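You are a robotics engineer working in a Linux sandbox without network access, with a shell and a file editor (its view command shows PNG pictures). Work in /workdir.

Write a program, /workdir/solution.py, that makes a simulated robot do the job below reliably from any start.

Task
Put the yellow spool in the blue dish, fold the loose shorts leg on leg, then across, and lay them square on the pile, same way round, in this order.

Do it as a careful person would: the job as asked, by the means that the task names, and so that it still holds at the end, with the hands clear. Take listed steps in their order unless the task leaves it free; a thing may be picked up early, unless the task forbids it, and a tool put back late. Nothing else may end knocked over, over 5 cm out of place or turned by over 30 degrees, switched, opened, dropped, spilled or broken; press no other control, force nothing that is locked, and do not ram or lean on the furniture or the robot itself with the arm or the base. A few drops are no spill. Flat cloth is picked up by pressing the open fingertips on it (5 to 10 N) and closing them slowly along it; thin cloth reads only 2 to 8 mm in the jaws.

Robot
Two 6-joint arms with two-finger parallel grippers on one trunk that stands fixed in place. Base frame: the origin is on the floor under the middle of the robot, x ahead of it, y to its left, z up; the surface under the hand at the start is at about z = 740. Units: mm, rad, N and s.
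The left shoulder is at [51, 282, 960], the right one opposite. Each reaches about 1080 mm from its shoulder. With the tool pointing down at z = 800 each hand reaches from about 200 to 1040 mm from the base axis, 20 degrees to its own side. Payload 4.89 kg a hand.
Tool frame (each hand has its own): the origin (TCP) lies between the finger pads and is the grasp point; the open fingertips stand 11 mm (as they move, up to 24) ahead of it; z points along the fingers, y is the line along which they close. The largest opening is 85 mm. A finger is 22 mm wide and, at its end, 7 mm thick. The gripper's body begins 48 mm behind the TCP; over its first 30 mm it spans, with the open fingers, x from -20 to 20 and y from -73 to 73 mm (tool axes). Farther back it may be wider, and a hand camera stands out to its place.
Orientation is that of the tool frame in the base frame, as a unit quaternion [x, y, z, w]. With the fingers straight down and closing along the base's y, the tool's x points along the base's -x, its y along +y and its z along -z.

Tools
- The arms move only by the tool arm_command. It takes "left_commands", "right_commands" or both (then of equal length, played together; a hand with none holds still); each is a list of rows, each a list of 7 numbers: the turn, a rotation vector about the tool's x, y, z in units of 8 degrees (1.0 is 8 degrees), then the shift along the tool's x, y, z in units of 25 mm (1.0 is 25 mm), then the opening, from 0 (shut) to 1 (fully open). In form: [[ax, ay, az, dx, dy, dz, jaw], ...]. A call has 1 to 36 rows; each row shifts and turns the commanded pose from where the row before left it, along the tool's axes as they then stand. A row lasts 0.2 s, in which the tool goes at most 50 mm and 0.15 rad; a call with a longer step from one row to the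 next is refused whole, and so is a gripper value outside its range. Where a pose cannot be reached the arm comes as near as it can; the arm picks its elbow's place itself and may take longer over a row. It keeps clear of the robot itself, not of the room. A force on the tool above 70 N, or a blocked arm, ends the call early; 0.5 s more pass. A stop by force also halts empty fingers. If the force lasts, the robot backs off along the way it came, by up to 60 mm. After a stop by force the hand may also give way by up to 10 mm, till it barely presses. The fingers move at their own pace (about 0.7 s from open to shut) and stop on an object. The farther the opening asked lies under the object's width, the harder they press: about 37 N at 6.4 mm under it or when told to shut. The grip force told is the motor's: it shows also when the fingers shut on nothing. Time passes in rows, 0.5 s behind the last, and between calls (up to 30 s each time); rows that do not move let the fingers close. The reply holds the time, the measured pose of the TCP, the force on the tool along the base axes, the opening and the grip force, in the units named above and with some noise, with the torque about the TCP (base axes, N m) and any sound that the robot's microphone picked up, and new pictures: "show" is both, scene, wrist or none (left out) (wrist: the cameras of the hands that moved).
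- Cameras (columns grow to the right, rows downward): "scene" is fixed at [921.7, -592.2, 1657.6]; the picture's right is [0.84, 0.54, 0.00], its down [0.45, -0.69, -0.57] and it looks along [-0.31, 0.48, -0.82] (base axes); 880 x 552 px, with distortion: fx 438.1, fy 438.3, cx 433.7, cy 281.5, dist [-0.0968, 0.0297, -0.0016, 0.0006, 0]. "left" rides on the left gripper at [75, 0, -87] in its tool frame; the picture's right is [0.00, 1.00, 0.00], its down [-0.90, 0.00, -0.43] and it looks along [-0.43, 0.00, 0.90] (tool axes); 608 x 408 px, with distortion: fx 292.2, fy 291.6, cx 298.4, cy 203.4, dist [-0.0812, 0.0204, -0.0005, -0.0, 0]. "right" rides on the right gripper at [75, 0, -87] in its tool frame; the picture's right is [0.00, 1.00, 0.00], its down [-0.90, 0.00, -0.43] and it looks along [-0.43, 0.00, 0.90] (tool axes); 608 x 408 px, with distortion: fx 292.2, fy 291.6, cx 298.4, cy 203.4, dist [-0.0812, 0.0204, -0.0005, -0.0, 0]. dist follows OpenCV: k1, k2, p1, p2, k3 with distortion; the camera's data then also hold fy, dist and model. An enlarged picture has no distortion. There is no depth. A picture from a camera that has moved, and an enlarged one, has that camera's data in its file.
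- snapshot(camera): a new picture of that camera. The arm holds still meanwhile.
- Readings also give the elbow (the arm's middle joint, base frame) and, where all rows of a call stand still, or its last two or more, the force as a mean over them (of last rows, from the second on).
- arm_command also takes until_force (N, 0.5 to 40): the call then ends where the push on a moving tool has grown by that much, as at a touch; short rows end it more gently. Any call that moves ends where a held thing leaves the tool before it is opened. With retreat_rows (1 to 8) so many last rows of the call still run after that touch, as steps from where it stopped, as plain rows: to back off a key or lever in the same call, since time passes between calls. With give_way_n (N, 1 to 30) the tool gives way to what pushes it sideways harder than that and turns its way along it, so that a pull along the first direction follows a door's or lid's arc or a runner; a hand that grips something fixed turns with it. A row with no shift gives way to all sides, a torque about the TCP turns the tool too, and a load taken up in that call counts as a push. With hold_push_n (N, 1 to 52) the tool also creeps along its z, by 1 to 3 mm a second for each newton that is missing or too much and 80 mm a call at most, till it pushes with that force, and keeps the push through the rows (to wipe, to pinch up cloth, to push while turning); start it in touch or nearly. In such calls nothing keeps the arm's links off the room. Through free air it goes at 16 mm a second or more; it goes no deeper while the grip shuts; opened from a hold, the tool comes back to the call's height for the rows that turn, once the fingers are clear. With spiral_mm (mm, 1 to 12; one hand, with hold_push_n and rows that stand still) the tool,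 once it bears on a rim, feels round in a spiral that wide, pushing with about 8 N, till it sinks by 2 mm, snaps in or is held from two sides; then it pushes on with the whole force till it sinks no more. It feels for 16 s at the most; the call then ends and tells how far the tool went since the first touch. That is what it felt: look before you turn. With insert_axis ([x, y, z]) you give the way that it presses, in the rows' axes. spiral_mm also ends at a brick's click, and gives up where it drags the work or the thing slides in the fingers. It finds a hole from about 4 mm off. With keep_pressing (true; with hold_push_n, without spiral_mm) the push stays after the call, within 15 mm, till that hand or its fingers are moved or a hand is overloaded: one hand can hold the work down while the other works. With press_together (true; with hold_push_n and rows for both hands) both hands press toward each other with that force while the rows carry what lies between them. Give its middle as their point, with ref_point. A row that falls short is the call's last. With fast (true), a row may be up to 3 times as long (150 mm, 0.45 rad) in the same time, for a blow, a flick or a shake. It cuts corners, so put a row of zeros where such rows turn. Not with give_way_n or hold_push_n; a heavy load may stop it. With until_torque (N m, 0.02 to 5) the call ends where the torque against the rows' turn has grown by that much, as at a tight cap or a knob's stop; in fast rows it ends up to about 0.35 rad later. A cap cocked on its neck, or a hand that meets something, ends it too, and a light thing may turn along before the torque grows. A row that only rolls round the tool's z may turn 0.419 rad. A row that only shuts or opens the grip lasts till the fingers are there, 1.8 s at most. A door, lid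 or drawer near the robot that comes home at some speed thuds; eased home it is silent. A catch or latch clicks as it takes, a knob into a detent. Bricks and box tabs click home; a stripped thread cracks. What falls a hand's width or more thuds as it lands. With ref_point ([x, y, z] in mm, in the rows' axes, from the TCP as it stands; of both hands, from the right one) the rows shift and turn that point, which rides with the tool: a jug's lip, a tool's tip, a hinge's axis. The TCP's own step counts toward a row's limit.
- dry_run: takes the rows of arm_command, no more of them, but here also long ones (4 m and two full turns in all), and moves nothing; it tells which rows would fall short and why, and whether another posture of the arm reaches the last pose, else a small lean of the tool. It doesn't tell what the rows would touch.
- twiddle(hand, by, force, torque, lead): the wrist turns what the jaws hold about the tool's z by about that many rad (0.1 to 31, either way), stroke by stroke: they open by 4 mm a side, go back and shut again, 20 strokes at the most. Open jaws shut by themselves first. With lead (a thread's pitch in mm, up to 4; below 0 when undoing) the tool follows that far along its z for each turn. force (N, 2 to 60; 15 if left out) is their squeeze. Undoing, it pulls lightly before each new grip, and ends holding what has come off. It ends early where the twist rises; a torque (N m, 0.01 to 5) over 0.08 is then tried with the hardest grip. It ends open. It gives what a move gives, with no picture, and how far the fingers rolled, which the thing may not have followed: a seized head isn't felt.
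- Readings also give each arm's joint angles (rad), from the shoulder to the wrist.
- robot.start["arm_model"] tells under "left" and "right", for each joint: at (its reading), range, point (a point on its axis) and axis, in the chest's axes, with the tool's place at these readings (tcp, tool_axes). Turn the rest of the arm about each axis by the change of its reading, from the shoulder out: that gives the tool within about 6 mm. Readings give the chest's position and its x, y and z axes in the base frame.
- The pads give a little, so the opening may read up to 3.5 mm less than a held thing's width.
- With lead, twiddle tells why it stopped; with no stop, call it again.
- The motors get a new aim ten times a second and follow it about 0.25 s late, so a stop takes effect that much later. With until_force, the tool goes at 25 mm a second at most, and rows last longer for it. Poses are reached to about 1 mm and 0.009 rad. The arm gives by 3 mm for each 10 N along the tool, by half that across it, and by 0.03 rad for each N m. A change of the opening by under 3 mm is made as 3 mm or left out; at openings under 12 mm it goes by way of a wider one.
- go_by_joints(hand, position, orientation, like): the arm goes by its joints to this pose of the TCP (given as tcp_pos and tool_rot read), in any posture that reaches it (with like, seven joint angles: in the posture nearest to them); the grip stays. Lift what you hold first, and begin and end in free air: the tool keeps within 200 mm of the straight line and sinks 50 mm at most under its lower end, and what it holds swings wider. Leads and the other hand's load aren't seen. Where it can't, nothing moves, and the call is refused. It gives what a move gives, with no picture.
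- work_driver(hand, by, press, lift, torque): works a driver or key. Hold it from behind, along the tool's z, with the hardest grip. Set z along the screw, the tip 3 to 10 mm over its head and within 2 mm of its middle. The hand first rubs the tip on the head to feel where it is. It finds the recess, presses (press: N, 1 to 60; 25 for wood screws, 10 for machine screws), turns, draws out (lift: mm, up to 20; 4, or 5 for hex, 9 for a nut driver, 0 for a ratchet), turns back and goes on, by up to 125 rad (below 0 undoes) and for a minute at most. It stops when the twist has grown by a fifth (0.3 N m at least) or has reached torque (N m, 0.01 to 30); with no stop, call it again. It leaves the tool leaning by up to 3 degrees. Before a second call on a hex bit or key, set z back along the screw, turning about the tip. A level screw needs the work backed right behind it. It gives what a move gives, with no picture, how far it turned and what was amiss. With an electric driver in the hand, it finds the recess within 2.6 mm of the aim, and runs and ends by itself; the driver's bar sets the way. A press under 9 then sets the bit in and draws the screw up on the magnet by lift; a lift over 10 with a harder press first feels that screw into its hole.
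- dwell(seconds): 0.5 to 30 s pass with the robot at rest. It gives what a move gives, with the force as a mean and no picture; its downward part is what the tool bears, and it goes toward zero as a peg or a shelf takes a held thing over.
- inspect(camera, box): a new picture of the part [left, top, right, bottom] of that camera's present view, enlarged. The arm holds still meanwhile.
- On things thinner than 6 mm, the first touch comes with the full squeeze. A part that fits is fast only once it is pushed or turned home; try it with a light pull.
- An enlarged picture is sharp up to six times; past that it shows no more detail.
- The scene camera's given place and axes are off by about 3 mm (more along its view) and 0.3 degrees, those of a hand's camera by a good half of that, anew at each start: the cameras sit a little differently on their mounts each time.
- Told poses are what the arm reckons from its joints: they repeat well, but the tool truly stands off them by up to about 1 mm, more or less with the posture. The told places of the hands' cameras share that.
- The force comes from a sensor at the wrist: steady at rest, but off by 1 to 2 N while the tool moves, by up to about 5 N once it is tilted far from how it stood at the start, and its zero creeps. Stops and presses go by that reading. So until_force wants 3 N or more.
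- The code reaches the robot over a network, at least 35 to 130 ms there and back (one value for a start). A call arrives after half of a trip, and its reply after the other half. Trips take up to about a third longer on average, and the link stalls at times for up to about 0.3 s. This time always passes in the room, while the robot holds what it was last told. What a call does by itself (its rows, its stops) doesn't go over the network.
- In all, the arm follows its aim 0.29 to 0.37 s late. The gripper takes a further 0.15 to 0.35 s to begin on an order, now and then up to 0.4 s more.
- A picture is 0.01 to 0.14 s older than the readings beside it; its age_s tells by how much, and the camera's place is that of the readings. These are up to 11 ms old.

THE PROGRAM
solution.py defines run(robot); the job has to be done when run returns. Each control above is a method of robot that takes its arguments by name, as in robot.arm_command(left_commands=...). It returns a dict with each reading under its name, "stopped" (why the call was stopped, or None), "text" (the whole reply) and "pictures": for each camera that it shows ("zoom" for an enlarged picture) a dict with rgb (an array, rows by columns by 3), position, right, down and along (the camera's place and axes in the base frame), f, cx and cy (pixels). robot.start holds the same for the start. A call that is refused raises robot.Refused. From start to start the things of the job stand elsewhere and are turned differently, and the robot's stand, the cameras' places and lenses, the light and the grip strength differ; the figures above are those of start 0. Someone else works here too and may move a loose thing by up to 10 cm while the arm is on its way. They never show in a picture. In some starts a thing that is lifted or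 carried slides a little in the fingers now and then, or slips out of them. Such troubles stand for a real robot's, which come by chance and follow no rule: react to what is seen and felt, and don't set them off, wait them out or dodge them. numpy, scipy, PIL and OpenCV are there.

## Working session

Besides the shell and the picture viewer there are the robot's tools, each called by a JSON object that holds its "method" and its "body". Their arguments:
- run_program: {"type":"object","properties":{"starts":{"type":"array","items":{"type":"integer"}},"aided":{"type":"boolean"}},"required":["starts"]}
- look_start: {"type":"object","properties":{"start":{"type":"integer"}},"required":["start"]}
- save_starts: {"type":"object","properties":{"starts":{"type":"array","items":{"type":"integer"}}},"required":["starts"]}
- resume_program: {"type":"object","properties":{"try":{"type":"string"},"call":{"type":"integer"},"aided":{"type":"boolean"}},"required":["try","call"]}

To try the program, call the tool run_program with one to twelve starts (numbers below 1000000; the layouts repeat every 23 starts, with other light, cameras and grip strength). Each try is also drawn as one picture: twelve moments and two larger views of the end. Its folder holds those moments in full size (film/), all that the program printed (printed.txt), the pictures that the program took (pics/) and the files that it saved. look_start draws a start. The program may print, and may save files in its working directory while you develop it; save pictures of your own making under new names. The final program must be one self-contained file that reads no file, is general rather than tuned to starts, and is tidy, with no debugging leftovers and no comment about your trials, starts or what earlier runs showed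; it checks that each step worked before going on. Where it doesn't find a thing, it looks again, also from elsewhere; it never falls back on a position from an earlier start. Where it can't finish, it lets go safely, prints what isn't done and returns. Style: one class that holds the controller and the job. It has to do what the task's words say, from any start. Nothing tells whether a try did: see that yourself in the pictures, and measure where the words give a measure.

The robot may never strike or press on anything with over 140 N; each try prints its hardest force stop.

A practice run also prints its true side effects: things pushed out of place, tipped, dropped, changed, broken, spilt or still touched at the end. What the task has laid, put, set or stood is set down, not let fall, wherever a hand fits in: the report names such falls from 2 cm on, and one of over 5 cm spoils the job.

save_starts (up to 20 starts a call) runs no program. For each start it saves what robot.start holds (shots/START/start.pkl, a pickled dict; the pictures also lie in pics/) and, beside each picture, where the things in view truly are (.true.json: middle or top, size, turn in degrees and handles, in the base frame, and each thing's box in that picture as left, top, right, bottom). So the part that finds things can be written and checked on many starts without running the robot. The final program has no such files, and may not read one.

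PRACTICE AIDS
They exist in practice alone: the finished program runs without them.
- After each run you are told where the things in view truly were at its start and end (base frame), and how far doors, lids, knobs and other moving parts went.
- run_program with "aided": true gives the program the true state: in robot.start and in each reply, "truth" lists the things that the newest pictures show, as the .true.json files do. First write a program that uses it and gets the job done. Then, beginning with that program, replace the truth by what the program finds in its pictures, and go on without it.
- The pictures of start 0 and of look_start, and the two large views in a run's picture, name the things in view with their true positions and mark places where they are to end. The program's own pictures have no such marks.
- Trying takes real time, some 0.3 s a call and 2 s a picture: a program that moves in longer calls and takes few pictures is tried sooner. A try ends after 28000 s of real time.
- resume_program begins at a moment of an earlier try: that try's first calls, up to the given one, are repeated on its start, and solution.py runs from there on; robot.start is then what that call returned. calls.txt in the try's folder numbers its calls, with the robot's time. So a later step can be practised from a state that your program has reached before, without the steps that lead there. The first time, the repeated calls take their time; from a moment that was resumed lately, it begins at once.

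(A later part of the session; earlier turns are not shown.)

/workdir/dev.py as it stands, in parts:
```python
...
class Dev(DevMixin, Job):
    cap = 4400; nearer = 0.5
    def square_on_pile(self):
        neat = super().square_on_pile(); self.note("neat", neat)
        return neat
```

```bash
cd /workdir; sed -n 1,480p job.py
```

```text
"""Puts the spool in the dish, spreads the loose shorts, folds them twice and lays them on the pile."""
import contextlib
import itertools
import math

import cv2
import numpy as np
from scipy import ndimage
from scipy.spatial import cKDTree
from scipy.spatial.transform import Rotation

HANDS = ("left", "right")
OTHER = {"left": "right", "right": "left"}
SIDE = {"left": 1.0, "right": -1.0}
UP = np.array([0.0, 0.0, 1.0])

# The robot, in mm.
TOOL_DOWN = np.diag([-1.0, 1.0, -1.0])
FULL_GAP = 85.0
TIP_OPEN, TIP_SHUT = 11.0, 24.0
CAMERA_AT = np.array([75.0, 0.0, -87.0])
LINK_RADII = np.repeat([62.0, 62, 48, 46, 46, 44, 28, 25, 26], 7)
FINGER_LINK = np.repeat(np.arange(9), 7) == 7
ARM_ROOM = 32.0
STEP, BRISK = 48.0, 80.0
PINCH_PUSH = 8.0
MOST_SLANT = 48

# The things, in mm.
TABLE_TOP = 740.0
SPOOL_WIDTH = 35.0
DISH_BOX = (54.0, 44.0, 30.0)
TWO_LEGS = 3.05
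PILE_HEIGHT = 32.0
# Outlines of the shorts with the waist's middle at the origin and the legs along x: one outer seam,
# the spread pair, the pair folded leg on leg. Last the folded pair, from the corner where both folds meet.
OUTER_SEAM = np.array([(0, 178), (48, 182), (100, 205), (160, 232), (220, 248), (280, 256), (295, 268), (380, 274), (462, 276)], float)
SPREAD = np.vstack([OUTER_SEAM[::-1], OUTER_SEAM * (1, -1)])
HALVED = np.vstack([(0, -2), (278, 0), (300, 10), (458, 13), (478, 275), OUTER_SEAM[-2::-1]])
FOLDED = np.array([(0, 0), (-7, -262), (25, -282), (172, -301), (192, -280), (194, -208), (245, -196), (262, -182), (264, 0)], float)
FOLDED_MIDDLE = np.array([120.0, -138.0])
# Places on the folded pair's rim by which it can be drawn, and the headings in which they face.
HANDLES = (((264, -40), 0), ((263, -145), 0), ((150, -298), -85), ((55, -286), -95),
           ((-6, -225), 180), ((-1, -45), 180), ((45, 0), 90), ((220, 0), 90))
WAIST, CROSS_FOLD, FOLDED_LENGTH = 356.0, 279.0, 264.0
SEAM = float(np.linalg.norm(OUTER_SEAM[-1] - OUTER_SEAM[0]))
LOOSE, LAID_BY_WAIST, FOLDED_ONCE, FOLDED_TWICE, ON_PILE = range(5)

# The top view in which the table is charted.
CELL = 2.0
MAP_X, MAP_Y = (100.0, 1260.0), (-1360.0, 900.0)
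GRID = np.dstack(np.meshgrid(np.arange(*MAP_X, CELL), np.arange(*MAP_Y, CELL), indexing="ij"))


def unit(v):
    v = np.asarray(v, float)
    return v / max(np.linalg.norm(v), 1e-9)


def dist(a, b):
    return float(np.linalg.norm(np.asarray(a, float) - np.asarray(b, float)))


def heading(v):
    return math.degrees(math.atan2(v[1], v[0]))


def direction(angle):
    return np.array([math.cos(math.radians(angle)), math.sin(math.radians(angle))])


def left_of(v):
    return np.array([-v[1], v[0]])


def wrap(angle, period=360.0):
    return (angle + period / 2) % period - period / 2


def turn(axis, angle):
    return Rotation.from_rotvec(unit(axis) * math.radians(angle)).as_matrix()


def at(xy, z):
    return np.array([xy[0], xy[1], z], float)


def placed(points, origin, angle):
    """Points of a flat shape, turned by the angle and moved to the origin."""
    along = direction(angle)
    return np.asarray(origin) + np.asarray(points, float) @ np.array([along, left_of(along)])


def local(points, origin, angle):
    """The inverse of placed."""
    return placed(np.asarray(points) - origin, (0, 0), -angle)


def tool(yaw, lean=0.0, toward=0.0):
    """Fingers down and camera looking along yaw, with the fingertips leaning toward a heading."""
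    return turn(at(direction(toward - 90), 0), lean) @ turn(UP, yaw) @ TOOL_DOWN


def yaw_of(rot):
    return heading(rot[:, 1]) - 90


def cell(p):
    return (np.asarray(p, float)[..., :2] - (MAP_X[0], MAP_Y[0])) / CELL


def world(c):
    return np.asarray(c, float) * CELL + (MAP_X[0], MAP_Y[0])


def sample(layer, points):
    """The values of a top view layer at these places."""
    index = np.clip(np.round(cell(points)).astype(int), 0, np.array(layer.shape[:2]) - 1)
    return layer[index[..., 0], index[..., 1]]


def morph(mask, operation, radius):
    size = 2 * int(round(radius / CELL)) + 1
    return cv2.morphologyEx(mask.astype(np.uint8), operation, cv2.getStructuringElement(cv2.MORPH_ELLIPSE, (size, size))) > 0


def blur(layer, mm):
    return cv2.GaussianBlur(layer.astype(np.float32), (0, 0), mm / CELL)


def lightness(view):
    return np.log(view["tint"].mean(2) + 0.02)


def filled(polygon):
    mask = np.zeros(GRID.shape[:2], np.uint8)
    cv2.fillPoly(mask, [np.int32(np.round(cell(polygon)[:, ::-1] * 16))], 1, shift=4)
    return mask > 0


def area_of(mask):
    return mask.sum() * CELL ** 2


def distance_to(mask):
    return cv2.distanceTransform((~mask).astype(np.uint8), cv2.DIST_L2, 5) * CELL


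def blobs(mask, least):
    """The connected parts of at least this area, largest first."""
    labels, _ = ndimage.label(mask)
    areas = np.bincount(labels.ravel())[1:] * CELL ** 2
    return [labels == i + 1 for i in np.argsort(-areas) if areas[i] >= least]


def bridged(mask, radius):
    """The silhouette with every gap filled into which a disc of this radius does not fit."""
    return distance_to(distance_to(mask) > radius) > radius


def resampled(polygon, step):
    """Evenly spaced points round a closed polygon."""
    closed = np.vstack([polygon, polygon[:1]])
    run = np.r_[0, np.cumsum(np.linalg.norm(np.diff(closed, axis=0), axis=1))]
    marks = np.arange(0, run[-1], step)
    return np.c_[np.interp(marks, run, closed[:, 0]), np.interp(marks, run, closed[:, 1])]


def covering(shape):
    """Points on a shape's rim and within it."""
    rim = resampled(shape, 50)
    return np.vstack([rim, (rim[::2] + rim.mean(0)) / 2, (3 * rim + rim.mean(0)) / 4])


def outline(mask):
    """The rim of a blob, anticlockwise, a point every 4 mm."""
    contour = max(cv2.findContours(mask.astype(np.uint8), cv2.RETR_EXTERNAL, cv2.CHAIN_APPROX_NONE)[0], key=len)
    rim = ndimage.gaussian_filter1d(world(contour[:, 0, ::-1]), 1.5, axis=0, mode="wrap")
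    ahead = np.roll(rim, -1, axis=0)
    return resampled(rim if np.sum(rim[:, 0] * ahead[:, 1] - rim[:, 1] * ahead[:, 0]) > 0 else rim[::-1], 4.0)


def tangents(rim, reach=3):
    step = np.roll(rim, -reach, axis=0) - np.roll(rim, reach, axis=0)
    return step / np.maximum(np.linalg.norm(step, axis=1, keepdims=True), 1e-9)


def corners_of(rim, least=38.0):
    """The rim's outward corners, as (index, degrees of turn, direction into the blob)."""
    before, after = rim - np.roll(rim, 8, axis=0), np.roll(rim, -8, axis=0) - rim
    bend = wrap(np.degrees(np.arctan2(after[:, 1], after[:, 0]) - np.arctan2(before[:, 1], before[:, 0])))
    peaks = np.where((bend == ndimage.maximum_filter1d(bend, 13, mode="wrap")) & (bend > least))[0]
    return [(i, bend[i], unit(unit(after[i]) - unit(before[i]))) for i in peaks]


def project(pic, points):
    offset = np.asarray(points, np.float32) - np.float32(pic["position"])
    depth = offset @ np.float32(pic["along"])
    x, y = (np.clip(offset @ np.float32(pic[axis]) / np.maximum(depth, 1.0), -2.2, 2.2) for axis in ("right", "down"))
    k1, k2, p1, p2, k3 = (float(k) for k in pic.get("dist", np.zeros(5)))
    r2 = x * x + y * y
    radial = 1 + r2 * (k1 + r2 * (k2 + r2 * k3))
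    u = pic["f"] * (x * radial + 2 * p1 * x * y + p2 * (r2 + 2 * x * x)) + pic["cx"]
    v = pic.get("fy", pic["f"]) * (y * radial + p1 * (r2 + 2 * y * y) + 2 * p2 * x * y) + pic["cy"]
    return u, v, depth


def back_project(pic, pixels, z):
    """Where the rays through these pixels meet the height z."""
    lens = np.array([[pic["f"], 0, pic["cx"]], [0, pic.get("fy", pic["f"]), pic["cy"]], [0, 0, 1]])
    flat = cv2.undistortPoints(np.asarray(pixels, float).reshape(-1, 1, 2), lens, np.asarray(pic.get("dist", np.zeros(5)), float))[:, 0]
    rays = flat[:, :1] * pic["right"] + flat[:, 1:] * pic["down"] + pic["along"]
    return pic["position"] + rays * ((z - pic["position"][2]) / rays[:, 2:])


class Job:
    """The controller and the job. A step that goes wrong raises RuntimeError, and the job looks again."""

    def __init__(self, robot):
        self.robot = robot
        self.state = dict(robot.start)
        self.arms = {h: self.measure_arm(self.model()[h]) for h in HANDS}
        self.aim = {h: self.measured(h) for h in HANDS}
        self.jaw = {h: 0.0 if self.state[h + "_gripper_force"] > 10 else min(1.0, self.gap(h) / FULL_GAP) for h in HANDS}
        self.table = None
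        self.wall = math.inf
        self.target = None
        self.dish = None
        self.dish_filled = False
        self.pile = None
        self.pile_view = None
        self.bare_pile = None
        self.room = None
        self.shorts_at = None
        self.shakes = 0
        self.lays = 0
        self.tugs = 0
        self.fresh_starts = 0
        self.stage = LOOSE
        self.neat = False

    def model(self):  #DEV
        return self.robot.start["arm_model"]  #DEV

    # ---------------------------------------------------------------- the arms' geometry

    def measure_arm(self, model):
        arm = {name: np.array(value, float) for name, value in model.items()}
        point, axis = arm["point"], arm["axis"]
        arm["chest"] = np.array(self.state["chest position"], float)
        arm["base"] = point[0] + arm["chest"]
        arm["offset"] = float((point[5] - point[0]) @ axis[1])
        arm["upper"] = np.linalg.norm(np.cross(point[3] - point[1], axis[1]))
        arm["fore"] = np.linalg.norm(np.cross(point[4] - point[3], axis[1]))
        arm["wrist"] = np.linalg.norm(np.cross(point[6] - point[5], axis[6]))
        arm["hand"] = abs(float((arm["tcp"] - point[5]) @ axis[6]))
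        return arm

    def joints(self, h):
        """The places of an arm's joints at its present angles."""
        arm = self.arms[h]
        rot, shift, places = np.eye(3), arm["chest"], []
        for point, axis, angle in zip(arm["point"], arm["axis"], np.array(self.state[h + "_joint angles"]) - arm["at"]):
            places.append(rot @ point + shift)
            step = Rotation.from_rotvec(axis * angle).as_matrix()
            rot, shift = rot @ step, shift + rot @ (point - step @ point)
        return places

    def posture(self, h, pos, rot, limit=0.985):
        """Balls that fill the arm's links at this pose, or None where it is out of reach or meets the table, the wall or the filled dish."""
        arm, z = self.arms[h], rot[:, 2]
        wrist = pos - arm["hand"] * z - arm["base"]
        radius = math.hypot(wrist[0], wrist[1])
        if radius < abs(arm["offset"]) + 45:
            return None
        out = at(direction(heading(wrist) - math.degrees(math.asin(arm["offset"] / radius))), 0)
        link = unit((z @ out) * UP - z[2] * out)
        cuff = wrist - arm["wrist"] * link
        span = math.hypot(cuff @ out, cuff[2])
        if not 0.16 < span / (arm["upper"] + arm["fore"]) < limit or rot[:, 0] @ link > 0.95:
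            return None
        rise = math.atan2(cuff[2], cuff @ out) + math.acos((span ** 2 + arm["upper"] ** 2 - arm["fore"] ** 2) / (2 * span * arm["upper"]))
        elbow = arm["upper"] * (math.cos(rise) * out + math.sin(rise) * UP)
        inward, tip, across = at(left_of(out), 0) * arm["offset"], pos - arm["base"], 40 * rot[:, 1]
        ends = np.array([(inward, elbow + inward), (elbow + inward, elbow), (elbow, cuff - inward), (cuff - 1.4 * inward, cuff),
                         (cuff - 55 * link, wrist), (wrist - 55 * z, tip - 90 * z), (tip - 50 * z - across, tip - 50 * z + across),
                         (tip - 50 * z, tip), (tip - 90 * z, tip + rot @ CAMERA_AT)])
        balls = arm["base"] + (ends[:, :1] + (ends[:, 1:] - ends[:, :1]) * np.linspace(0, 1, 7)[:, None]).reshape(-1, 3)
        free = ((balls[:, 2] - LINK_RADII > TABLE_TOP - 3) | FINGER_LINK) & (balls[:, 0] + LINK_RADII < self.wall)
        if self.dish_filled:
            free &= self.from_dish(balls) > LINK_RADII
        return balls if free.all() else None

    def from_dish(self, points):
        offsets = np.c_[np.abs(local(points[:, :2], *self.dish)), points[:, 2] - TABLE_TOP]
        return np.linalg.norm(np.maximum(offsets - DISH_BOX, 0), axis=1)

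    @staticmethod
    def apart(balls, others, room=ARM_ROOM):
        return (np.linalg.norm(balls[:, None] - others, axis=2) - LINK_RADII[:, None] - LINK_RADII).min() > room

    def outward(self, h, p):
        return heading(np.asarray(p)[:2] - self.arms[h]["base"][:2])

    def reach_for(self, h, p, yaw=None, jaw=None):
        """The most upright pose at p with about this yaw, or None."""
        out = self.outward(h, p)
        yaw = out if yaw is None else out + np.clip(wrap(yaw - out), -110, 110)
        for lean in range(0, 85, 4):
            rot = tool(yaw, lean, out)
            if self.posture(h, p, rot, 0.972) is not None:
                return p, rot, jaw
        return None

    # ---------------------------------------------------------------- moving

    def measured(self, h):
        return np.array(self.state[h + "_tcp_pos"], float), Rotation.from_quat(self.state[h + "_tool_rot"]).as_matrix()

    def pos(self, h):
        return self.aim[h][0].copy()

    def gap(self, h):
        return self.state[h + "_finger_gap"]

    def tracks(self, legs, start=None):
        """Rows of (position, rotation, jaw) for both hands. A leg maps hands to such a triple, in which None keeps
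        a part as it is; its "step" is the most mm in a row, and its "rows" the least number of rows."""
        now = {h: (*(start or self.aim)[h][:2], self.jaw[h]) for h in HANDS}
        tracks = {h: [] for h in HANDS}
        for leg in legs:
            goal = {h: tuple(old if new is None else new for old, new in zip(now[h], (*leg.get(h, ()), None, None, None))) for h in HANDS}
            spin = {h: Rotation.from_matrix(now[h][1].T @ goal[h][1]).as_rotvec() for h in HANDS}
            step = leg.get("step", STEP)
            needs = [(dist(goal[h][0], now[h][0]) / step, np.linalg.norm(spin[h]) / (0.145 * max(1, step / STEP))) for h in HANDS]
            count = max(leg.get("rows", 1), math.ceil(np.max(needs)))
            shares = np.arange(1, count + 1) / count
            for h in HANDS:
                (p, rot, jaw), (q, _, new_jaw) = now[h], goal[h]
                turns = Rotation.from_rotvec(np.outer(shares, spin[h])).as_matrix()
                tracks[h] += [(p + t * (q - p), rot @ step, jaw + t * (new_jaw - jaw)) for t, step in zip(shares, turns)]
            now = goal
        return tracks

    def feasible(self, legs, start=None):
        """Whether the arms reach all along these legs and keep apart."""
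        if any(pose is None for leg in legs for pose in leg.values()):
            return False
        tracks = self.tracks(legs, start)
        for row in list(zip(*tracks.values()))[::-1]:
            balls = [self.posture(h, p, rot, 0.994) for h, (p, rot, _) in zip(HANDS, row)]
            if balls[0] is None or balls[1] is None or not self.apart(*balls):
                return False
        return True

    def move(self, *legs, **options):
        """Plays the legs. Returns whether a touch that was asked for ended them."""
        if any(pose is None for leg in legs for pose in leg.values()):
            raise RuntimeError("a place is out of reach")
        tracks = {h: track for h, track in self.tracks(legs).items() if any(h in leg for leg in legs)}
        if any(leg.get("step", STEP) > STEP for leg in legs):
            options["fast"] = True
        for first in range(0, max(map(len, tracks.values())), 36):
            commands = {}
            for h, track in tracks.items():
                (p, rot), rows = self.aim[h], []
                for q, new_rot, jaw in track[first:first + 36]:
                    spin = np.degrees(Rotation.from_matrix(rot.T @ new_rot).as_rotvec()) / 8
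                    rows.append([float(v) for v in (*spin, *rot.T @ (q - p) / 25, np.clip(jaw, 0, 1))])
                    p, rot, self.jaw[h] = q, new_rot, jaw
                commands[h + "_commands"], self.aim[h] = rows, (p, rot)
            try:
                self.state.update(self.robot.arm_command(**commands, **options))
            except self.robot.Refused as refusal:
                raise RuntimeError(f"a move was refused: {refusal}") from refusal
            stopped = self.state["stopped"]
            miss = max(dist(self.measured(h)[0], self.pos(h)) for h in tracks)
            self.log_move(commands, options, miss)  #DEV
            if stopped or miss > 12 or "hold_push_n" in options or "out of reach" in self.state["text"]:
                self.aim.update({h: self.measured(h) for h in tracks})
            if stopped and "until_force" in options:
                return True
            if stopped or (miss > 30 and "hold_push_n" not in options):
                raise RuntimeError(stopped or "a hand fell short")
        return False

    def rest_pose(self, h):
        return np.array([430.0, SIDE[h] * 520, TABLE_TOP + 400]), tool(0)

    def travel(self, goals):
        """Takes empty hands through free air to these poses, one by way of its rest pose where the arms would meet."""
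        rests = {h: self.rest_pose(h) for h in goals}
        ways = [[goals]]
        for h in goals:
            others = {o: pose for o, pose in goals.items() if o != h}
            ways += [[{h: goals[h]}, goals], [{h: rests[h], **others}, goals], [{h: rests[h]}, {h: rests[h], **others}, goals]]
        ways += [[rests, goals]] + [[rests, {h: goals[h]}, goals] for h in goals]
        self.move(*next((legs for legs in ways if self.feasible(legs)), [rests, goals]))

    def raised(self, hands, by):
        return {h: (self.pos(h) + by * UP,) for h in hands}

    # ---------------------------------------------------------------- seeing

    def picture(self, h):
        reply = self.robot.snapshot(camera=h)
        self.truth = reply.get("truth")  #DEV
        pic = dict(reply["pictures"][h])
        pic["clear"] = self.clear_pixels(h, pic)
        rgb = cv2.GaussianBlur(pic["rgb"].astype(np.float32), (0, 0), 0.7)
        some = rgb[::3, ::3][pic["clear"][::3, ::3]]
        warmth = some[:, 0] - some[:, 2]
        wood = np.median(some[warmth > 0.75 * np.percentile(warmth, 90)], axis=0)
        pic["tint"], pic["warmth"] = rgb / wood, (rgb[..., 0] - rgb[..., 2]) / (wood[0] - wood[2])
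        return pic

    def clear_pixels(self, camera, pic):
        """The pixels that the robot itself does not fill."""
        hidden = np.zeros(pic["rgb"].shape[:2], np.uint8)
        for h in HANDS:
            joints, (tcp, rot) = self.joints(h), self.measured(h)
            y, z, half = rot[:, 1], rot[:, 2], self.gap(h) / 2
            links = [(joints[0], joints[3], 85), (joints[3], joints[4], 70)]
            if h == camera:
                tip = TIP_SHUT + 3 if half < 38 else TIP_OPEN + 4
                finger = list(itertools.product((-14, 14), (half - 3, half + 13), (tip, -25)))
                knuckle = [(x, *yz) for x in (-18, 18) for yz in ((half + 4, -15), (half + 28, -15), (80, -48), (half / 2 + 8, -60), (80, -60))]
                for part, side in itertools.product((finger, knuckle), (-1, 1)):
                    u, v, _ = project(pic, tcp + np.array(part) * (1, side, 1) @ rot.T)
                    cv2.fillConvexPoly(hidden, cv2.convexHull(np.int32(np.c_[u, v])), 1)
            else:
                links += [(joints[4], joints[5], 70), (joints[5], joints[6] - 100 * z, 70), (joints[6] - 110 * z, tcp - 80 * z, 60),
                          (tcp - 70 * z - 45 * y, tcp - 70 * z + 45 * y, 35), (tcp - 90 * z, tcp + rot @ CAMERA_AT, 35)]
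                links += [(tcp - 60 * z + side * 45 * y, tcp + 10 * z + side * (half + 6) * y, 20) for side in (-1, 1)]
            for start, end, radius in links:
                for u, v, depth in zip(*project(pic, np.linspace(start, end, 14))):
                    slant = 1 + ((u - pic["cx"]) ** 2 + (v - pic["cy"]) ** 2) / pic["f"] ** 2 / 2
                    if depth > 40 and slant < 3:
                        cv2.circle(hidden, (int(u), int(v)), int(radius * slant * pic["f"] / depth), 1, -1)
        hidden[:2], hidden[int(len(hidden) * 0.96):], hidden[:, :2], hidden[:, -2:] = 1, 1, 1, 1
        return hidden == 0

    def chart(self, pics, height=4.0):
        """The top view at this height over the table: tint and warmth, both 1 on bare wood, and what was seen."""
        points = np.dstack([GRID, np.full(GRID.shape[:2], TABLE_TOP + height)])
        tint, warmth = np.ones(GRID.shape[:2] + (3,), np.float32), np.ones(GRID.shape[:2], np.float32)
        best = np.full(GRID.shape[:2], np.inf, np.float32)
        for pic in pics:
            u, v, depth = (a.astype(np.float32) for a in project(pic, points))
            cost = np.hypot(1.5 * np.linalg.norm(GRID - pic["position"][:2], axis=2), pic["position"][2] - TABLE_TOP)
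            use = (cv2.remap(pic["clear"].astype(np.uint8), u, v, cv2.INTER_NEAREST) > 0) & (depth > 30) & (cost < best)
            tint[use], warmth[use] = (cv2.remap(pic[layer], u, v, cv2.INTER_LINEAR)[use] for layer in ("tint", "warmth"))
            best[use] = cost[use]
        return {"tint": tint, "warmth": warmth, "seen": np.isfinite(best)}

    def view_pose(self, h, target, height, back=0.0):
        """An open-handed pose whose camera has the target in the middle of what the fingers leave free."""
        target = np.asarray(target, float)
        for back in np.arange(back, 600, 20.0):
            eye = at(target - back * direction(self.outward(h, target)), TABLE_TOP + height)
            ray = unit(at(target, TABLE_TOP) - eye)
            side = unit(np.array([0.0, 1.0, 0.0]) - ray * ray[1])
            rot = np.column_stack([np.cross(side, ray), side, ray]) @ turn([0, 1, 0], 10)
            if self.posture(h, eye - rot @ CAMERA_AT, rot, 0.975) is not None:
                return eye - rot @ CAMERA_AT, rot, 1.0
        return (*self.rest_pose(h), 1.0)

    def look_from(self, targets, height):
        self.travel({h: self.view_pose(h, target, height) for h, target in targets.items()})
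        return [self.picture(h) for h in targets]

    def on_table(self, points, margin=0.0):
        return np.all((points > self.table[0] + margin) & (points < self.table[1] - margin), axis=-1)

    def cloth_in(self, view):
        tint = view["tint"]
        grey = view["seen"] & (view["warmth"] < 0.42) & (tint.mean(2) < 0.85) & self.on_table(GRID, 6)
        blue = morph((tint[..., 2] > 2.6 * tint[..., 0]) & (tint[..., 2] > 0.4), cv2.MORPH_OPEN, 4)
        grey &= ~morph(blue, cv2.MORPH_DILATE, 14)
        return morph(morph(grey, cv2.MORPH_OPEN, 2), cv2.MORPH_CLOSE, 3)
```

```bash
cd /workdir; cp job.py v/job_036.py; sed -i 's/cap = 4400; nearer = 0.5/cap = 4100/' dev.py; sed -n 480,940p job.py
```

```text
        return morph(morph(grey, cv2.MORPH_OPEN, 2), cv2.MORPH_CLOSE, 3)

    def colour_blob(self, pic, colour):
        """The pixels of the largest yellow or blue thing on the table, or None."""
        red, green, blue = np.moveaxis(pic["tint"], 2, 0)
        hit = (blue < 0.55 * red) & (green > 0.7 * red) & (red > 0.35) if colour == "yellow" else (blue > 2.6 * red) & (blue > 0.35)
        hit = cv2.morphologyEx((hit & pic["clear"]).astype(np.uint8), cv2.MORPH_OPEN, np.ones((3, 3), np.uint8))
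        count, labels, stats, middles = cv2.connectedComponentsWithStats(hit)
        best, most = None, 250.0 if colour == "yellow" else 2000.0
        for i in range(1, count):
            p = back_project(pic, middles[i], TABLE_TOP + 18)[0]
            area = stats[i, cv2.CC_STAT_AREA] * ((p - pic["position"]) @ pic["along"] / pic["f"]) ** 2
            if area > most and self.on_table(p[:2]):
                best, most = labels == i, area
        return best

    def spot_spool(self, pic):
        """The spool's middle and the heading of its axis, or None."""
        thread = self.colour_blob(pic, "yellow")
        if thread is None:
            return None
        white = (pic["tint"][..., 2] > 1.17 * pic["tint"][..., 0]) & (pic["tint"][..., 0] > 0.7) & pic["clear"]
        body, whole = (back_project(pic, np.argwhere(part)[:, ::-1], TABLE_TOP + SPOOL_WIDTH / 2)[:, :2] for part in (thread, thread | white))
        whole = whole[np.linalg.norm(whole - body.mean(0), axis=1) < 40]
        return body.mean(0), heading(np.linalg.eigh(np.cov(whole.T))[1][:, 1])

    def spot_dish(self, pic):
        """The dish's middle and the heading of its long side, or None unless all of it shows."""
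        blue = self.colour_blob(pic, "blue")
        if blue is None or not pic["clear"][cv2.dilate(blue.astype(np.uint8), np.ones((5, 5), np.uint8)) > 0].all():
            return None
        middle, size, angle = cv2.minAreaRect(back_project(pic, np.argwhere(blue)[:, ::-1], TABLE_TOP + 16)[:, :2].astype(np.float32))
        return np.array(middle), angle + (90 if size[1] > size[0] else 0)

    def survey(self):
        """Finds the table, the loose shorts and the pile."""
        pics = []
        for x, height in ((520, 700), (700, 640), (420, 640)):
            pics += self.look_from({"left": (x, 330), "right": (x, -480)}, height)
            view = self.chart(pics)
            wood = blobs(morph(view["seen"] & (view["warmth"] > 0.76), cv2.MORPH_OPEN, 10), 0)[0]
            rows, columns = (np.where(sums > 0.3 * sums.max())[0] for sums in (wood.sum(1), wood.sum(0)))
            self.table = world([(rows[0], columns[0]), (rows[-1], columns[-1])])
            garments = blobs(self.cloth_in(view), 15000)[:2]
            edge_seen = all(sample(view["seen"], np.array([x, 0.0])) for x in (self.table[0, 0] - 12, self.table[1, 0] + 12))
            self.show("survey", view, self.cloth_in(view)); self.note(self.table.tolist(), edge_seen)  #DEV
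            if len(garments) == 2 and edge_seen:
                break
        if len(garments) < 2:
            raise RuntimeError("the shorts or the pile are not in sight")
        self.wall = self.table[1, 0] - 15
        loose, self.pile = sorted(garments, key=lambda m: m.sum() / np.prod(cv2.minAreaRect(np.float32(np.argwhere(m)))[1]) + area_of(m) / 1e5)
        self.shorts_at = GRID[loose].mean(0)
        return pics

    def search(self, spot, pics, name):
        """What spot finds in these pictures, or else from other places over the table."""
        near, far = self.table[:, 0]
        for x, y in [(None, None), (near + 250, 150), (far - 250, 150), (near + 250, 500), (far - 250, 500)]:
            if x is not None:
                pics = self.look_from({"left": (x, max(y, 250)), "right": (x, -y - 100)}, 550)
            found = [(dist(thing[0], pic["position"][:2]), thing) for pic in pics for thing in [spot(pic)] if thing]
            if found:
                return min(found, key=lambda f: f[0])[1]
        raise RuntimeError(f"the {name} is not in sight")

    # ---------------------------------------------------------------- the spool

    def grip_rotation(self, h, p, closing):
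        """The most upright rotation at p whose fingers close along this heading."""
        out = self.outward(h, p)
        pose = self.reach_for(h, p, out + wrap(closing - 90 - out, 180))
        if pose is None:
            raise RuntimeError("a place is out of reach")
        return pose[1]

    def close_look(self, h, spot, place, name, height=280):
        pics = self.look_from({h: place}, height)
        return self.search(spot, pics, name)

    def see_to_spool(self):
        """Puts the spool in the dish unless it is seen there."""
        pics = self.survey() if self.room is None else self.look_from({"right": self.dish[0]}, 320)
        self.dish_filled = False
        spool = self.search(self.spot_spool, pics, "spool")
        self.dish = self.search(self.spot_dish, pics, "dish")
        for _ in range(7):
            h = min(HANDS, key=lambda h: max(dist(p, self.arms[h]["base"][:2]) for p in (spool[0], self.dish[0])))
            self.travel({OTHER[h]: self.rest_pose(OTHER[h])})
            self.dish = self.close_look(h, self.spot_dish, self.dish[0], "dish", 320)
            spool = self.close_look(h, self.spot_spool, spool[0], "spool")
            self.note("spool", spool, "dish", self.dish)  #DEV
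            self.dish_filled = self.in_dish(spool[0])
            if self.dish_filled:
                self.mark_obstacles()
                return True
            try:
                self.carry_spool(h, spool)
                spool = self.dish
            except RuntimeError as error:
                self.note("spool error", error)  #DEV
                self.move({h: (None, None, 0.7)}, self.raised([h], 90))
        raise RuntimeError("the spool is not in the dish")

    def in_dish(self, p):
        return np.all(np.abs(local(p, *self.dish)) < (42, 34))

    def carry_spool(self, h, spool):
        grip_z, carry_z = TABLE_TOP + 26, TABLE_TOP + 68
        rot = self.grip_rotation(h, at(spool[0], grip_z), spool[1] + 90)
        self.travel({h: (at(spool[0], grip_z + 90), rot, 0.85)})
        seen = self.spot_spool(self.picture(h))
        if seen is None or dist(seen[0], spool[0]) > 12:
            raise RuntimeError("the spool has moved")
        self.move({h: (at(spool[0], grip_z),), "step": 25}, {h: ()}, {h: (None, None, 0.0)})
        self.move({h: (at(spool[0], carry_z),), "step": 20})
        self.expect_spool(h)
        for _ in range(3):
            rot = self.grip_rotation(h, at(self.dish[0], grip_z), self.dish[1])
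            self.move({h: (at(self.dish[0], carry_z), rot), "step": 35})
            if self.over_dish(h):
                break
            self.move({h: (at(self.dish[0], carry_z + 150),), "step": 30})
            self.dish = self.spot_dish(self.picture(h)) or self.dish
        self.expect_spool(h)
        self.move({h: (at(self.dish[0], grip_z + 5),), "step": 15}, {"rows": 2})
        self.move({h: (None, None, 0.58)}, {h: (at(self.dish[0], grip_z + 95),), "step": 25})

    def over_dish(self, h):
        """Whether the hand's camera shows blue where the dish is expected."""
        view = self.chart([self.picture(h)], 10)
        inside = filled(placed([(-45, -35), (45, -35), (45, 35), (-45, 35)], *self.dish))
        around = morph(inside, cv2.MORPH_DILATE, 60) & ~morph(inside, cv2.MORPH_DILATE, 30)
        blue = view["tint"][..., 2] > 2.0 * view["tint"][..., 0]
        self.note("over dish", (inside & view["seen"]).sum(), (inside & view["seen"] & blue).sum(), (around & view["seen"] & blue).sum())  #DEV
        return (inside & view["seen"] & blue).sum() > 300 > (around & view["seen"] & blue).sum()

    def expect_spool(self, h):
        if not SPOOL_WIDTH - 12 < self.gap(h) < SPOOL_WIDTH + 22:
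            raise RuntimeError("the spool is not in the hand")

    # ---------------------------------------------------------------- seeing the shorts

    def mark_obstacles(self):
        self.room = distance_to(self.pile | filled(placed([(-58, -48), (58, -48), (58, 48), (-58, 48)], *self.dish)))

    def loose_cloth(self, view):
        parts = blobs(self.cloth_in(view) & (self.room > 22), 3000)
        return ndimage.binary_fill_holes(parts[0]) if parts else None

    def look_at_shorts(self, height=660, apart=190):
        """The top view and the shorts' silhouette in it, from as many places as it takes to see all round them."""
        pics, middle, cloth = [], self.shorts_at, None
        for shift in (0, 1, 2):
            x = np.clip(middle[0], self.table[0, 0] + 250, self.table[1, 0] - 250)
            ahead = (40, -170, 170)[shift]
            pics += self.look_from({"left": (x + ahead, max(middle[1] + apart, 130)), "right": (x - ahead, min(middle[1] - apart, 0))}, height)
            view = self.chart(pics)
            cloth = self.loose_cloth(view)
            if cloth is not None and view["seen"][morph(cloth, cv2.MORPH_DILATE, 10) & self.on_table(GRID)].all():
                break
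        if cloth is None:
            return view, None
        self.shorts_at = GRID[cloth].mean(0)
        self.keep("look", pics); self.show("look", view, cloth)  #DEV
        return view, cloth

    @staticmethod
    def stripes(view, cloth):
        """The stripes' heading, doubled, as complex numbers of size up to one."""
        light = lightness(view)
        dx, dy = np.gradient(blur(light, 1.5) - blur(light, 5))
        inner = morph(cloth, cv2.MORPH_ERODE, 9)
        cosine, sine, energy = (blur(part * inner, 9) for part in (dy * dy - dx * dx, -2 * dx * dy, dx * dx + dy * dy))
        return (cosine + 1j * sine) / (energy + 1e-7)

    def stretches(self, view, cloth, least):
        """The long stretches of the rim from corner to corner: their ends, the bends there, how much longer they are than
        the straight way, and the stripes' doubled heading against them."""
        rim = outline(cloth)
        along = tangents(rim)
        inward = along @ [[0, 1], [-1, 0]]
        grain = sample(self.stripes(view, cloth), rim + 22 * inward) / (along @ [1, 1j]) ** 2
        for (first, bend, _), (last, other_bend, _) in itertools.permutations(corners_of(rim, least), 2):
            stretch = np.arange(first, last + (len(rim) if last < first else 0) + 1) % len(rim)
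            if len(stretch) > 50:
                detour = 4.0 * (len(stretch) - 1) / dist(rim[first], rim[last]) - 1
                yield rim[[first, last]], (bend, other_bend), detour, grain[stretch[5:-5]].mean()

    def edges(self, view, cloth):
        """Stretches of the rim that look like an outer seam or the waist, best first."""
        found = []
        for ends, bends, detour, match in self.stretches(view, cloth, 38):
            for kind, length, agreement in (("seam", SEAM, match.real), ("waist", WAIST, -match.real)):
                score = agreement - 2 * detour - (abs(dist(*ends) - length) / 90) ** 2 + min(*bends, 80) / 200
                if score > 0.55 and agreement > 0.4:
                    found.append({"kind": kind, "score": score, "ends": ends, "hem_first": match.imag < 0})
        return sorted(found, key=lambda edge: -edge["score"])

    def tucked_waist(self, view, cloth):
        """The ends and bends of the waist's edge if one of its corners is tucked under, else None."""
        waists = [(ends, bends) for ends, bends, detour, match in self.stretches(view, cloth, 25)
                  if 262 < dist(*ends) < 400 and detour < 0.065 and match.real < -0.7 and max(bends) > 60]
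        if any(dist(*ends) > 295 and min(bends) > 57 or dist(*ends) > 345 and min(bends) > 38 for ends, bends in waists):
            return None
        return min(waists, key=lambda waist: dist(*waist[0]), default=None)

    @staticmethod
    def fit(shape, cloth, angles=range(0, 360, 30)):
        """Where this outline lies best on the silhouette, sought from these angles: origin, angle, and how far the two rims are apart at most."""
        rim, model = resampled(outline(cloth), 1.0), resampled(shape, 6.0)
        tree, centre, found = cKDTree(rim), GRID[filled(placed(shape, (400, 0), 0))].mean(0) - (400, 0), []
        for angle in angles:
            origin = GRID[cloth].mean(0) - placed(centre, (0, 0), angle)
            for _ in range(40):
                gaps, nearest = tree.query(placed(model, origin, angle))
                weight = 1 / (1 + (gaps / 12) ** 2)
                here, there = (np.average(p, axis=0, weights=weight) for p in (model, rim[nearest]))
                angle = math.degrees(np.angle(np.sum(weight * ((rim[nearest] - there) @ [1, 1j]) * ((model - here) @ [1, -1j]))))
                origin = there - placed(here, (0, 0), angle)
            misfit = max(gaps.max(), cKDTree(placed(model, origin, angle)).query(rim)[0].max())
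            found.append((misfit / 150 - weight.mean(), origin, angle, misfit))
        return min(found, key=lambda fit: fit[0])[1:]

    # ---------------------------------------------------------------- handling cloth

    @staticmethod
    def pose_on_cloth(xy, yaw, lean, toward, rest):
        """The pose whose fingertips stand just over cloth that lies at this height above the table."""
        rot = tool(yaw, lean, toward)
        return at(xy, TABLE_TOP + rest + 6 + 11 * abs(math.sin(math.radians(lean)))) - 20 * rot[:, 2], rot

    def grips(self, h, xy, closing, strict=None, rest=0.0):
        """Poses that put level fingertips on the cloth at xy, as (cost, pose, balls), cheapest first.
        They close along the given heading, or along any other at a cost of strict for each 30 degrees."""
        found, xy = [], np.clip(xy, self.table[0] + 26, self.table[1] - 26)
        for twist, lean in itertools.product(range(0, 360, 30 if strict else 180), (0, 13, -13, 26, -26, 38, -38, -48)):
            yaw = closing - 90 + twist
            p, rot = self.pose_on_cloth(xy, yaw, lean, yaw, rest)
            balls = [self.posture(h, p + rise * UP, rot, 0.982) for rise in (0, 70)]
            if balls[0] is not None and balls[1] is not None:
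                cost = (strict or 0) * abs(wrap(twist, 180)) / 30 + abs(lean) / 16 + abs(wrap(yaw - self.outward(h, xy))) / 100
                found.append((cost, (p, rot), balls))
        return sorted(found, key=lambda grip: grip[0])

    def grip_pairs(self, spots, closing, strict=None):
        """Pairs of grips, one for each hand, that keep the arms apart, as (cost, poses), cheapest first."""
        return self.pairs(*(self.grips(h, spots[h], closing, strict)[:30] for h in HANDS))

    def pairs(self, *choices):
        for left, right in sorted(itertools.product(*choices), key=lambda pair: pair[0][0] + pair[1][0]):
            if all(self.apart(*balls, ARM_ROOM + 4) for balls in zip(left[2], right[2])):
                yield left[0] + right[0], {"left": left[1], "right": right[1]}

    def gather(self, poses, opening, lift):
        """Presses the open fingertips on the cloth, shuts them and lifts a little. Two hands give each other slack as they shut."""
        opening = dict(zip(poses, np.broadcast_to(opening, len(poses))))
        self.travel({h: (p + 70 * UP, rot, opening[h] / FULL_GAP) for h, (p, rot) in poses.items()})
        self.move({"step": 25, **{h: (p,) for h, (p, _) in poses.items()}})
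        slack = dict.fromkeys(poses, 0.0)
        if len(poses) == 2:
            line = unit(self.pos("left") - self.pos("right"))
            slack = {h: -SIDE[h] * line * 0.35 * opening[h] * abs(line @ poses[h][1][:, 1]) for h in poses}
        shut = {h: (self.pos(h) + slack[h] + 0.2 * poses[h][1][:, 0], None, 0.0) for h in poses}
        try:
            self.move({"rows": 2}, {"rows": max(6, int(max(opening.values()) / 10)), **shut}, hold_push_n=PINCH_PUSH)
        except RuntimeError as error:
            print("The pinch was cut short:", error)
        with contextlib.suppress(RuntimeError):
            self.move({"step": 15, **self.raised(poses, lift)})

    def pinch(self, poses, opening=46.0, least=0.0):
        """Picks up cloth. A hand that finds less than the least thickness between its fingers takes a second, wider pinch."""
        self.gather(poses, opening, 30)
        for h in [h for h in poses if self.gap(h) < least]:
            self.note("thin pinch", h, self.gap(h))  #DEV
            self.move({h: (None, None, 0.5)})
            self.gather({h: poses[h]}, FULL_GAP, 30)
        self.expect_cloth(poses)

    def holds(self, h):
        return self.jaw[h] == 0 and self.gap(h) > 1.0

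    def expect_cloth(self, hands):
        if not all(self.holds(h) for h in hands):
            raise RuntimeError("the shorts are not in the hand")

    @staticmethod
    def withdrawal(poses):
        """The legs that draw hands back along their fingers and up."""
        return [{"step": step, **{h: (poses[h][0] - 35 * poses[h][1][:, 2] + rise * UP,) for h in HANDS if h in poses}} for step, rise in ((20, 0), (STEP, 45))]

    def release(self, hands, opening=40.0):
        self.move({h: (None, None, opening / FULL_GAP) for h in hands}, *self.withdrawal({h: self.aim[h] for h in hands}))

    def clutter(self, points, room=45.0):
        """How badly cloth at these points would hang off the table or crowd the dish and the pile."""
        off = np.maximum(np.maximum(self.table[0] + 20 - points, points - self.table[1] + 25), 0).max(-1)
        crowd = np.maximum(room - sample(self.room, points), 0)
        return (off ** 2 + 4 * crowd ** 2).mean(-1) / 10

    def spots(self, step=30):
        (near, _), (far, left) = self.table
        return np.array(list(itertools.product(np.arange(near, far - 50, step), np.arange(-450, left + 250, step))))

    def reach(self, h, points):
        return np.linalg.norm(points - self.arms[h]["base"][:2], axis=-1)

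    def trail(self, h, top, low, run, tail):
        """Lets the shorts hang from one hand and drags their lowest corner out on the table, toward the other hand.
        The hand sinks from top to low over the run, which leaves the corner about tail behind it."""
        other, plans = OTHER[h], []
        band = np.array(list(itertools.product(np.linspace(-tail - 90, -0.3 * low, 7), (-130, 0, 130))))
        for angle in SIDE[h] * np.arange(45, 136, 15):
            way, ends = direction(angle), self.spots()
            cost = self.clutter(ends[:, None] + placed(band, (0, 0), angle)) + abs(abs(angle) - 90) / 15
            cost += (np.maximum(self.reach(other, ends - tail * way) - 720, 0) / 80) ** 2
            cost += (np.maximum(self.reach(h, ends - run * way) - 780, 0) / 80) ** 2
            cost += (np.maximum(420 - (ends - np.array([[0], [run]])[:, None] * way)[..., 0].min(0), 0) / 50) ** 2
            plans += [(cost[i], ends[i], way) for i in np.argsort(cost)[:12]]
        for _, end, way in sorted(plans, key=lambda plan: plan[0]):
            lift = self.pos(h)[:2] + 0.3 * (end - run * way - self.pos(h)[:2])
            legs = [{h: self.reach_for(h, at(lift, TABLE_TOP + 300)), other: self.rest_pose(other), "step": BRISK},
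                    {h: self.reach_for(h, at(end - run * way, TABLE_TOP + top)), "step": BRISK}, {"rows": 2},
                    {h: self.reach_for(h, at(end - run / 2 * way, TABLE_TOP + (top + low) / 2)), "step": 42},
                    {h: self.reach_for(h, at(end, TABLE_TOP + low)), other: self.view_pose(other, end - (tail + 20) * way, 480, 60), "step": 42}]
            if self.feasible(legs):
                self.note("trail", h, end, heading(way), _)  #DEV
                self.move(*legs)
                self.expect_cloth([h])
                return way
        raise RuntimeError("no room to hang the shorts")

    def take_tail(self, h, way):
        """Pinches the corner that trails farthest behind the other hand."""
        pics = [self.picture(h)]
        view = self.chart(pics, 8)
        cloth = self.loose_cloth(view)
        self.keep("tail", pics)  #DEV
        if cloth is None:
            raise RuntimeError("no corner of the shorts is in sight")
        rim = outline(cloth)
        tips = [(rim[i] @ way - 0.5 * min(bend, 100), rim[i], inward) for i, bend, inward in corners_of(rim, 25)
                if sample(view["seen"], rim[i] - 15 * inward)]
        self.show("tail", view, cloth, [min(tips, key=lambda tip: tip[0])[1]] if tips else [])  #DEV
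        self.pinch_corner(h, [tip[1:] for tip in sorted(tips, key=lambda tip: tip[0])[:2]])

    def pinch_corner(self, h, corners):
        """Pinches the first of these corners, each a tip and the direction into the cloth, that the hand can get at."""
        for tip, inward in corners:
            for _, (p, rot), _ in self.grips(h, tip + 22 * inward, heading(inward) + 90, 0.6)[:12]:
                if self.feasible([{h: (p,)}], {**self.aim, h: (p + 70 * UP, rot)}):
                    return self.pinch({h: (p, rot)})
        raise RuntimeError("no corner of the shorts is within reach")

    def lay_plans(self, span, run, footprint, bias, angles=range(-30, 31, 5)):
        """Places for laying what hangs from both hands, best first, as (the hands' last middle, the garment's heading).
        The hands come over the run, which is below zero toward the robot; the footprint is given from their middle."""
        plans, ends = [], self.spots(25)
        for angle in angles:
            ahead = direction(angle)
            cost = self.clutter(ends[:, None] + placed(footprint, (0, 0), angle)) + bias(ends, angle)
            for h in HANDS:
                last = ends + SIDE[h] * span / 2 * left_of(ahead)
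                first = last - run * ahead
                cost += (np.maximum(self.reach(h, last) - 900, 0) / 60) ** 2 + 100 * (self.reach(h, last) > 1030)
                cost += (np.maximum(self.reach(h, first) - 950, 0) / 30) ** 2 + (np.maximum(first[:, 0] - self.wall + 70, 0) / 30) ** 2
                cost += 100 * ((last[:, 0] > self.wall - 70) | (self.reach(h, last) < 335)) + (np.maximum(290 - first[:, 0], 0) / 30) ** 2
                cost += (np.maximum(self.table[0, 0] + 75 - last[:, 0], 0) / 20) ** 2
            plans += [(cost[i], ends[i], angle) for i in np.argsort(cost)[:6]]
        return [plan[1:] for plan in sorted(plans, key=lambda plan: plan[0])]

    def lay_legs(self, poses, end, angle, span, run, drop, lean=0.0):
        """The legs that lift the cloth from these grips till it hangs, and those that lay it down to end here,
        with the fingertips leaning back over it."""
        (left, _), (right, _) = poses["left"], poses["right"]
        line, held, ahead = heading(left - right), dist(left, right), direction(angle)
        swing, middle = wrap(angle + 90 - line), (left + right)[:2] / 2
        start, sway = end - run * ahead, abs(ahead[1]) * span / 2
        start = start + (np.clip(start[0], 295 + sway, min(self.wall - 60, 1020) - sway) - start[0]) * ahead

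        def pair(place, height, width, share=1.0, lean=0.0):
            leg = {}
            for h in HANDS:
                p, yaw = at(place + SIDE[h] * width / 2 * direction(line + share * swing), TABLE_TOP + height), yaw_of(poses[h][1]) + share * swing
                leg[h] = (p, tool(yaw, lean, heading(start - end))) if lean else self.reach_for(h, p, yaw)
            return leg

        low = max(left[2], right[2]) - TABLE_TOP
        lift = [{"step": BRISK, **pair(middle + share * (start - middle), low + rise * (drop + 30 - low), min(held, span), share)}
                for share, rise in ((0.3, 0.25), (0.65, 0.65), (1.0, 1.0))]
        down = [{"step": 38, **pair(start + share * (end - start), height, span, 1.0, lean * share)}
                for share, height in ((0.5, 0.47 * drop + 20), (0.93, 50 + lean / 5), (1.0, 28 + lean / 5))]
        return lift + [{"rows": 2}], down

    def stretch(self, most):
        """Draws the hands apart till the cloth between them is taut."""
        line = self.pos("left") - self.pos("right")
        gain = (most - np.linalg.norm(line)) / 2
        if gain > 4:
            wide = {h: self.reach_for(h, self.pos(h) + SIDE[h] * gain * unit(line), yaw_of(self.aim[h][1])) for h in HANDS}
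            self.move({"step": 10, **wide}, until_force=4)
        self.expect_cloth(HANDS)
        return dist(self.pos("left"), self.pos("right"))

    # ---------------------------------------------------------------- spreading the shorts

    def shake_out(self, cloth):
        """Works from any grip to two far corners, by taking the lowest one in turn, and lays the shorts by those.
        Each new shake begins at another place."""
        self.travel({"right": self.rest_pose("right")})
        self.shakes, self.lays = self.shakes + 1, 0
        if area_of(cloth) < 60000 and self.shakes % 2:
            depth = distance_to(~cloth)
            p = at(GRID[depth > 0.8 * depth.max()].mean(0), TABLE_TOP + 75)
            self.travel({"left": self.reach_for("left", p + 100 * UP, 0, 1.0)})
            self.move({"left": (p,), "step": 25}, {"left": (None, None, 0.0)})
            self.move({"step": 30, **self.raised(["left"], 60)})
            self.expect_cloth(["left"])
        else:
            rim = outline(cloth)
            tips = [(rim[i], inward) for i, _, inward in sorted(corners_of(rim, 25), key=lambda c: dist(rim[c[0]], self.shorts_at))]
            skip = (self.shakes - 2) % max(len(tips), 1)
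            self.pinch_corner("left", tips[skip:] + tips[:skip])
        self.take_tail("right", self.trail("left", *((570, 190, 660, 400) if self.shakes == 1 else (640, 250, 620, 400))))
        self.move({"left": (None, None, 0.7), **self.raised(["right"], 40)}, self.raised(HANDS, 60))
        self.take_tail("left", self.trail("right", 680, 340, 560, 440))
        self.lay_by_far_corners()

    def lay(self, end, angle, span, run, drop, taut):
        """Lifts what both hands hold, draws it taut, to the given width at most, and lays it down."""
        self.move(*self.lay_legs(self.aim, end, angle, span, run, drop)[0])
        span = min(self.stretch(taut) - 8, taut - 90 if run < 0 else taut)
        self.note("lay", end, angle, "span", span)  #DEV
        self.move(*self.lay_legs(self.aim, end, angle, span, run, drop)[1])
        self.shorts_at = end - 0.4 * run * direction(angle)
        return span

    def far_corner_lay(self, poses):
        """Where to lay the shorts by two far corners, toward the robot, from these grips; None if the arms can't."""
        footprint = np.array(list(itertools.product(np.linspace(-10, 450, 6), np.linspace(-290, 290, 7))))
        for end, angle in self.lay_plans(580, -560, footprint, lambda ends, angle: ((ends[:, 1] - 80) / 80) ** 2 + (angle / 12) ** 2)[:15]:
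            if self.feasible(sum(self.lay_legs(poses, end, angle, 580, -560, 480), []), poses):
                return end, angle
        return None

    def lay_by_far_corners(self):
        plan = self.far_corner_lay(self.aim)
        if plan is None:
            raise RuntimeError("no room to lay the shorts")
        self.lay(*plan, 580, -560, 480, 680)
        self.release(HANDS)

    def lay_by_hems(self, cloth, hems):
        """Lifts the shorts by the corners nearest to these two places and lays them out, which shows the waist."""
        rim, options = outline(cloth), []
        tips = [min(corners_of(rim), key=lambda corner: dist(rim[corner[0]], hem)) for hem in hems]
        for pair in (tips, tips[::-1]):
            choices = [self.grips(h, rim[i] + 22 * inward, heading(inward) + 90, 0.5)[:20] for h, (i, _, inward) in zip(HANDS, pair)]
            swing = abs(wrap(heading(rim[pair[0][0]] - rim[pair[1][0]]) - 90))
            options += [(cost + swing / 30, poses) for cost, poses in itertools.islice(self.pairs(*choices), 6)]
```

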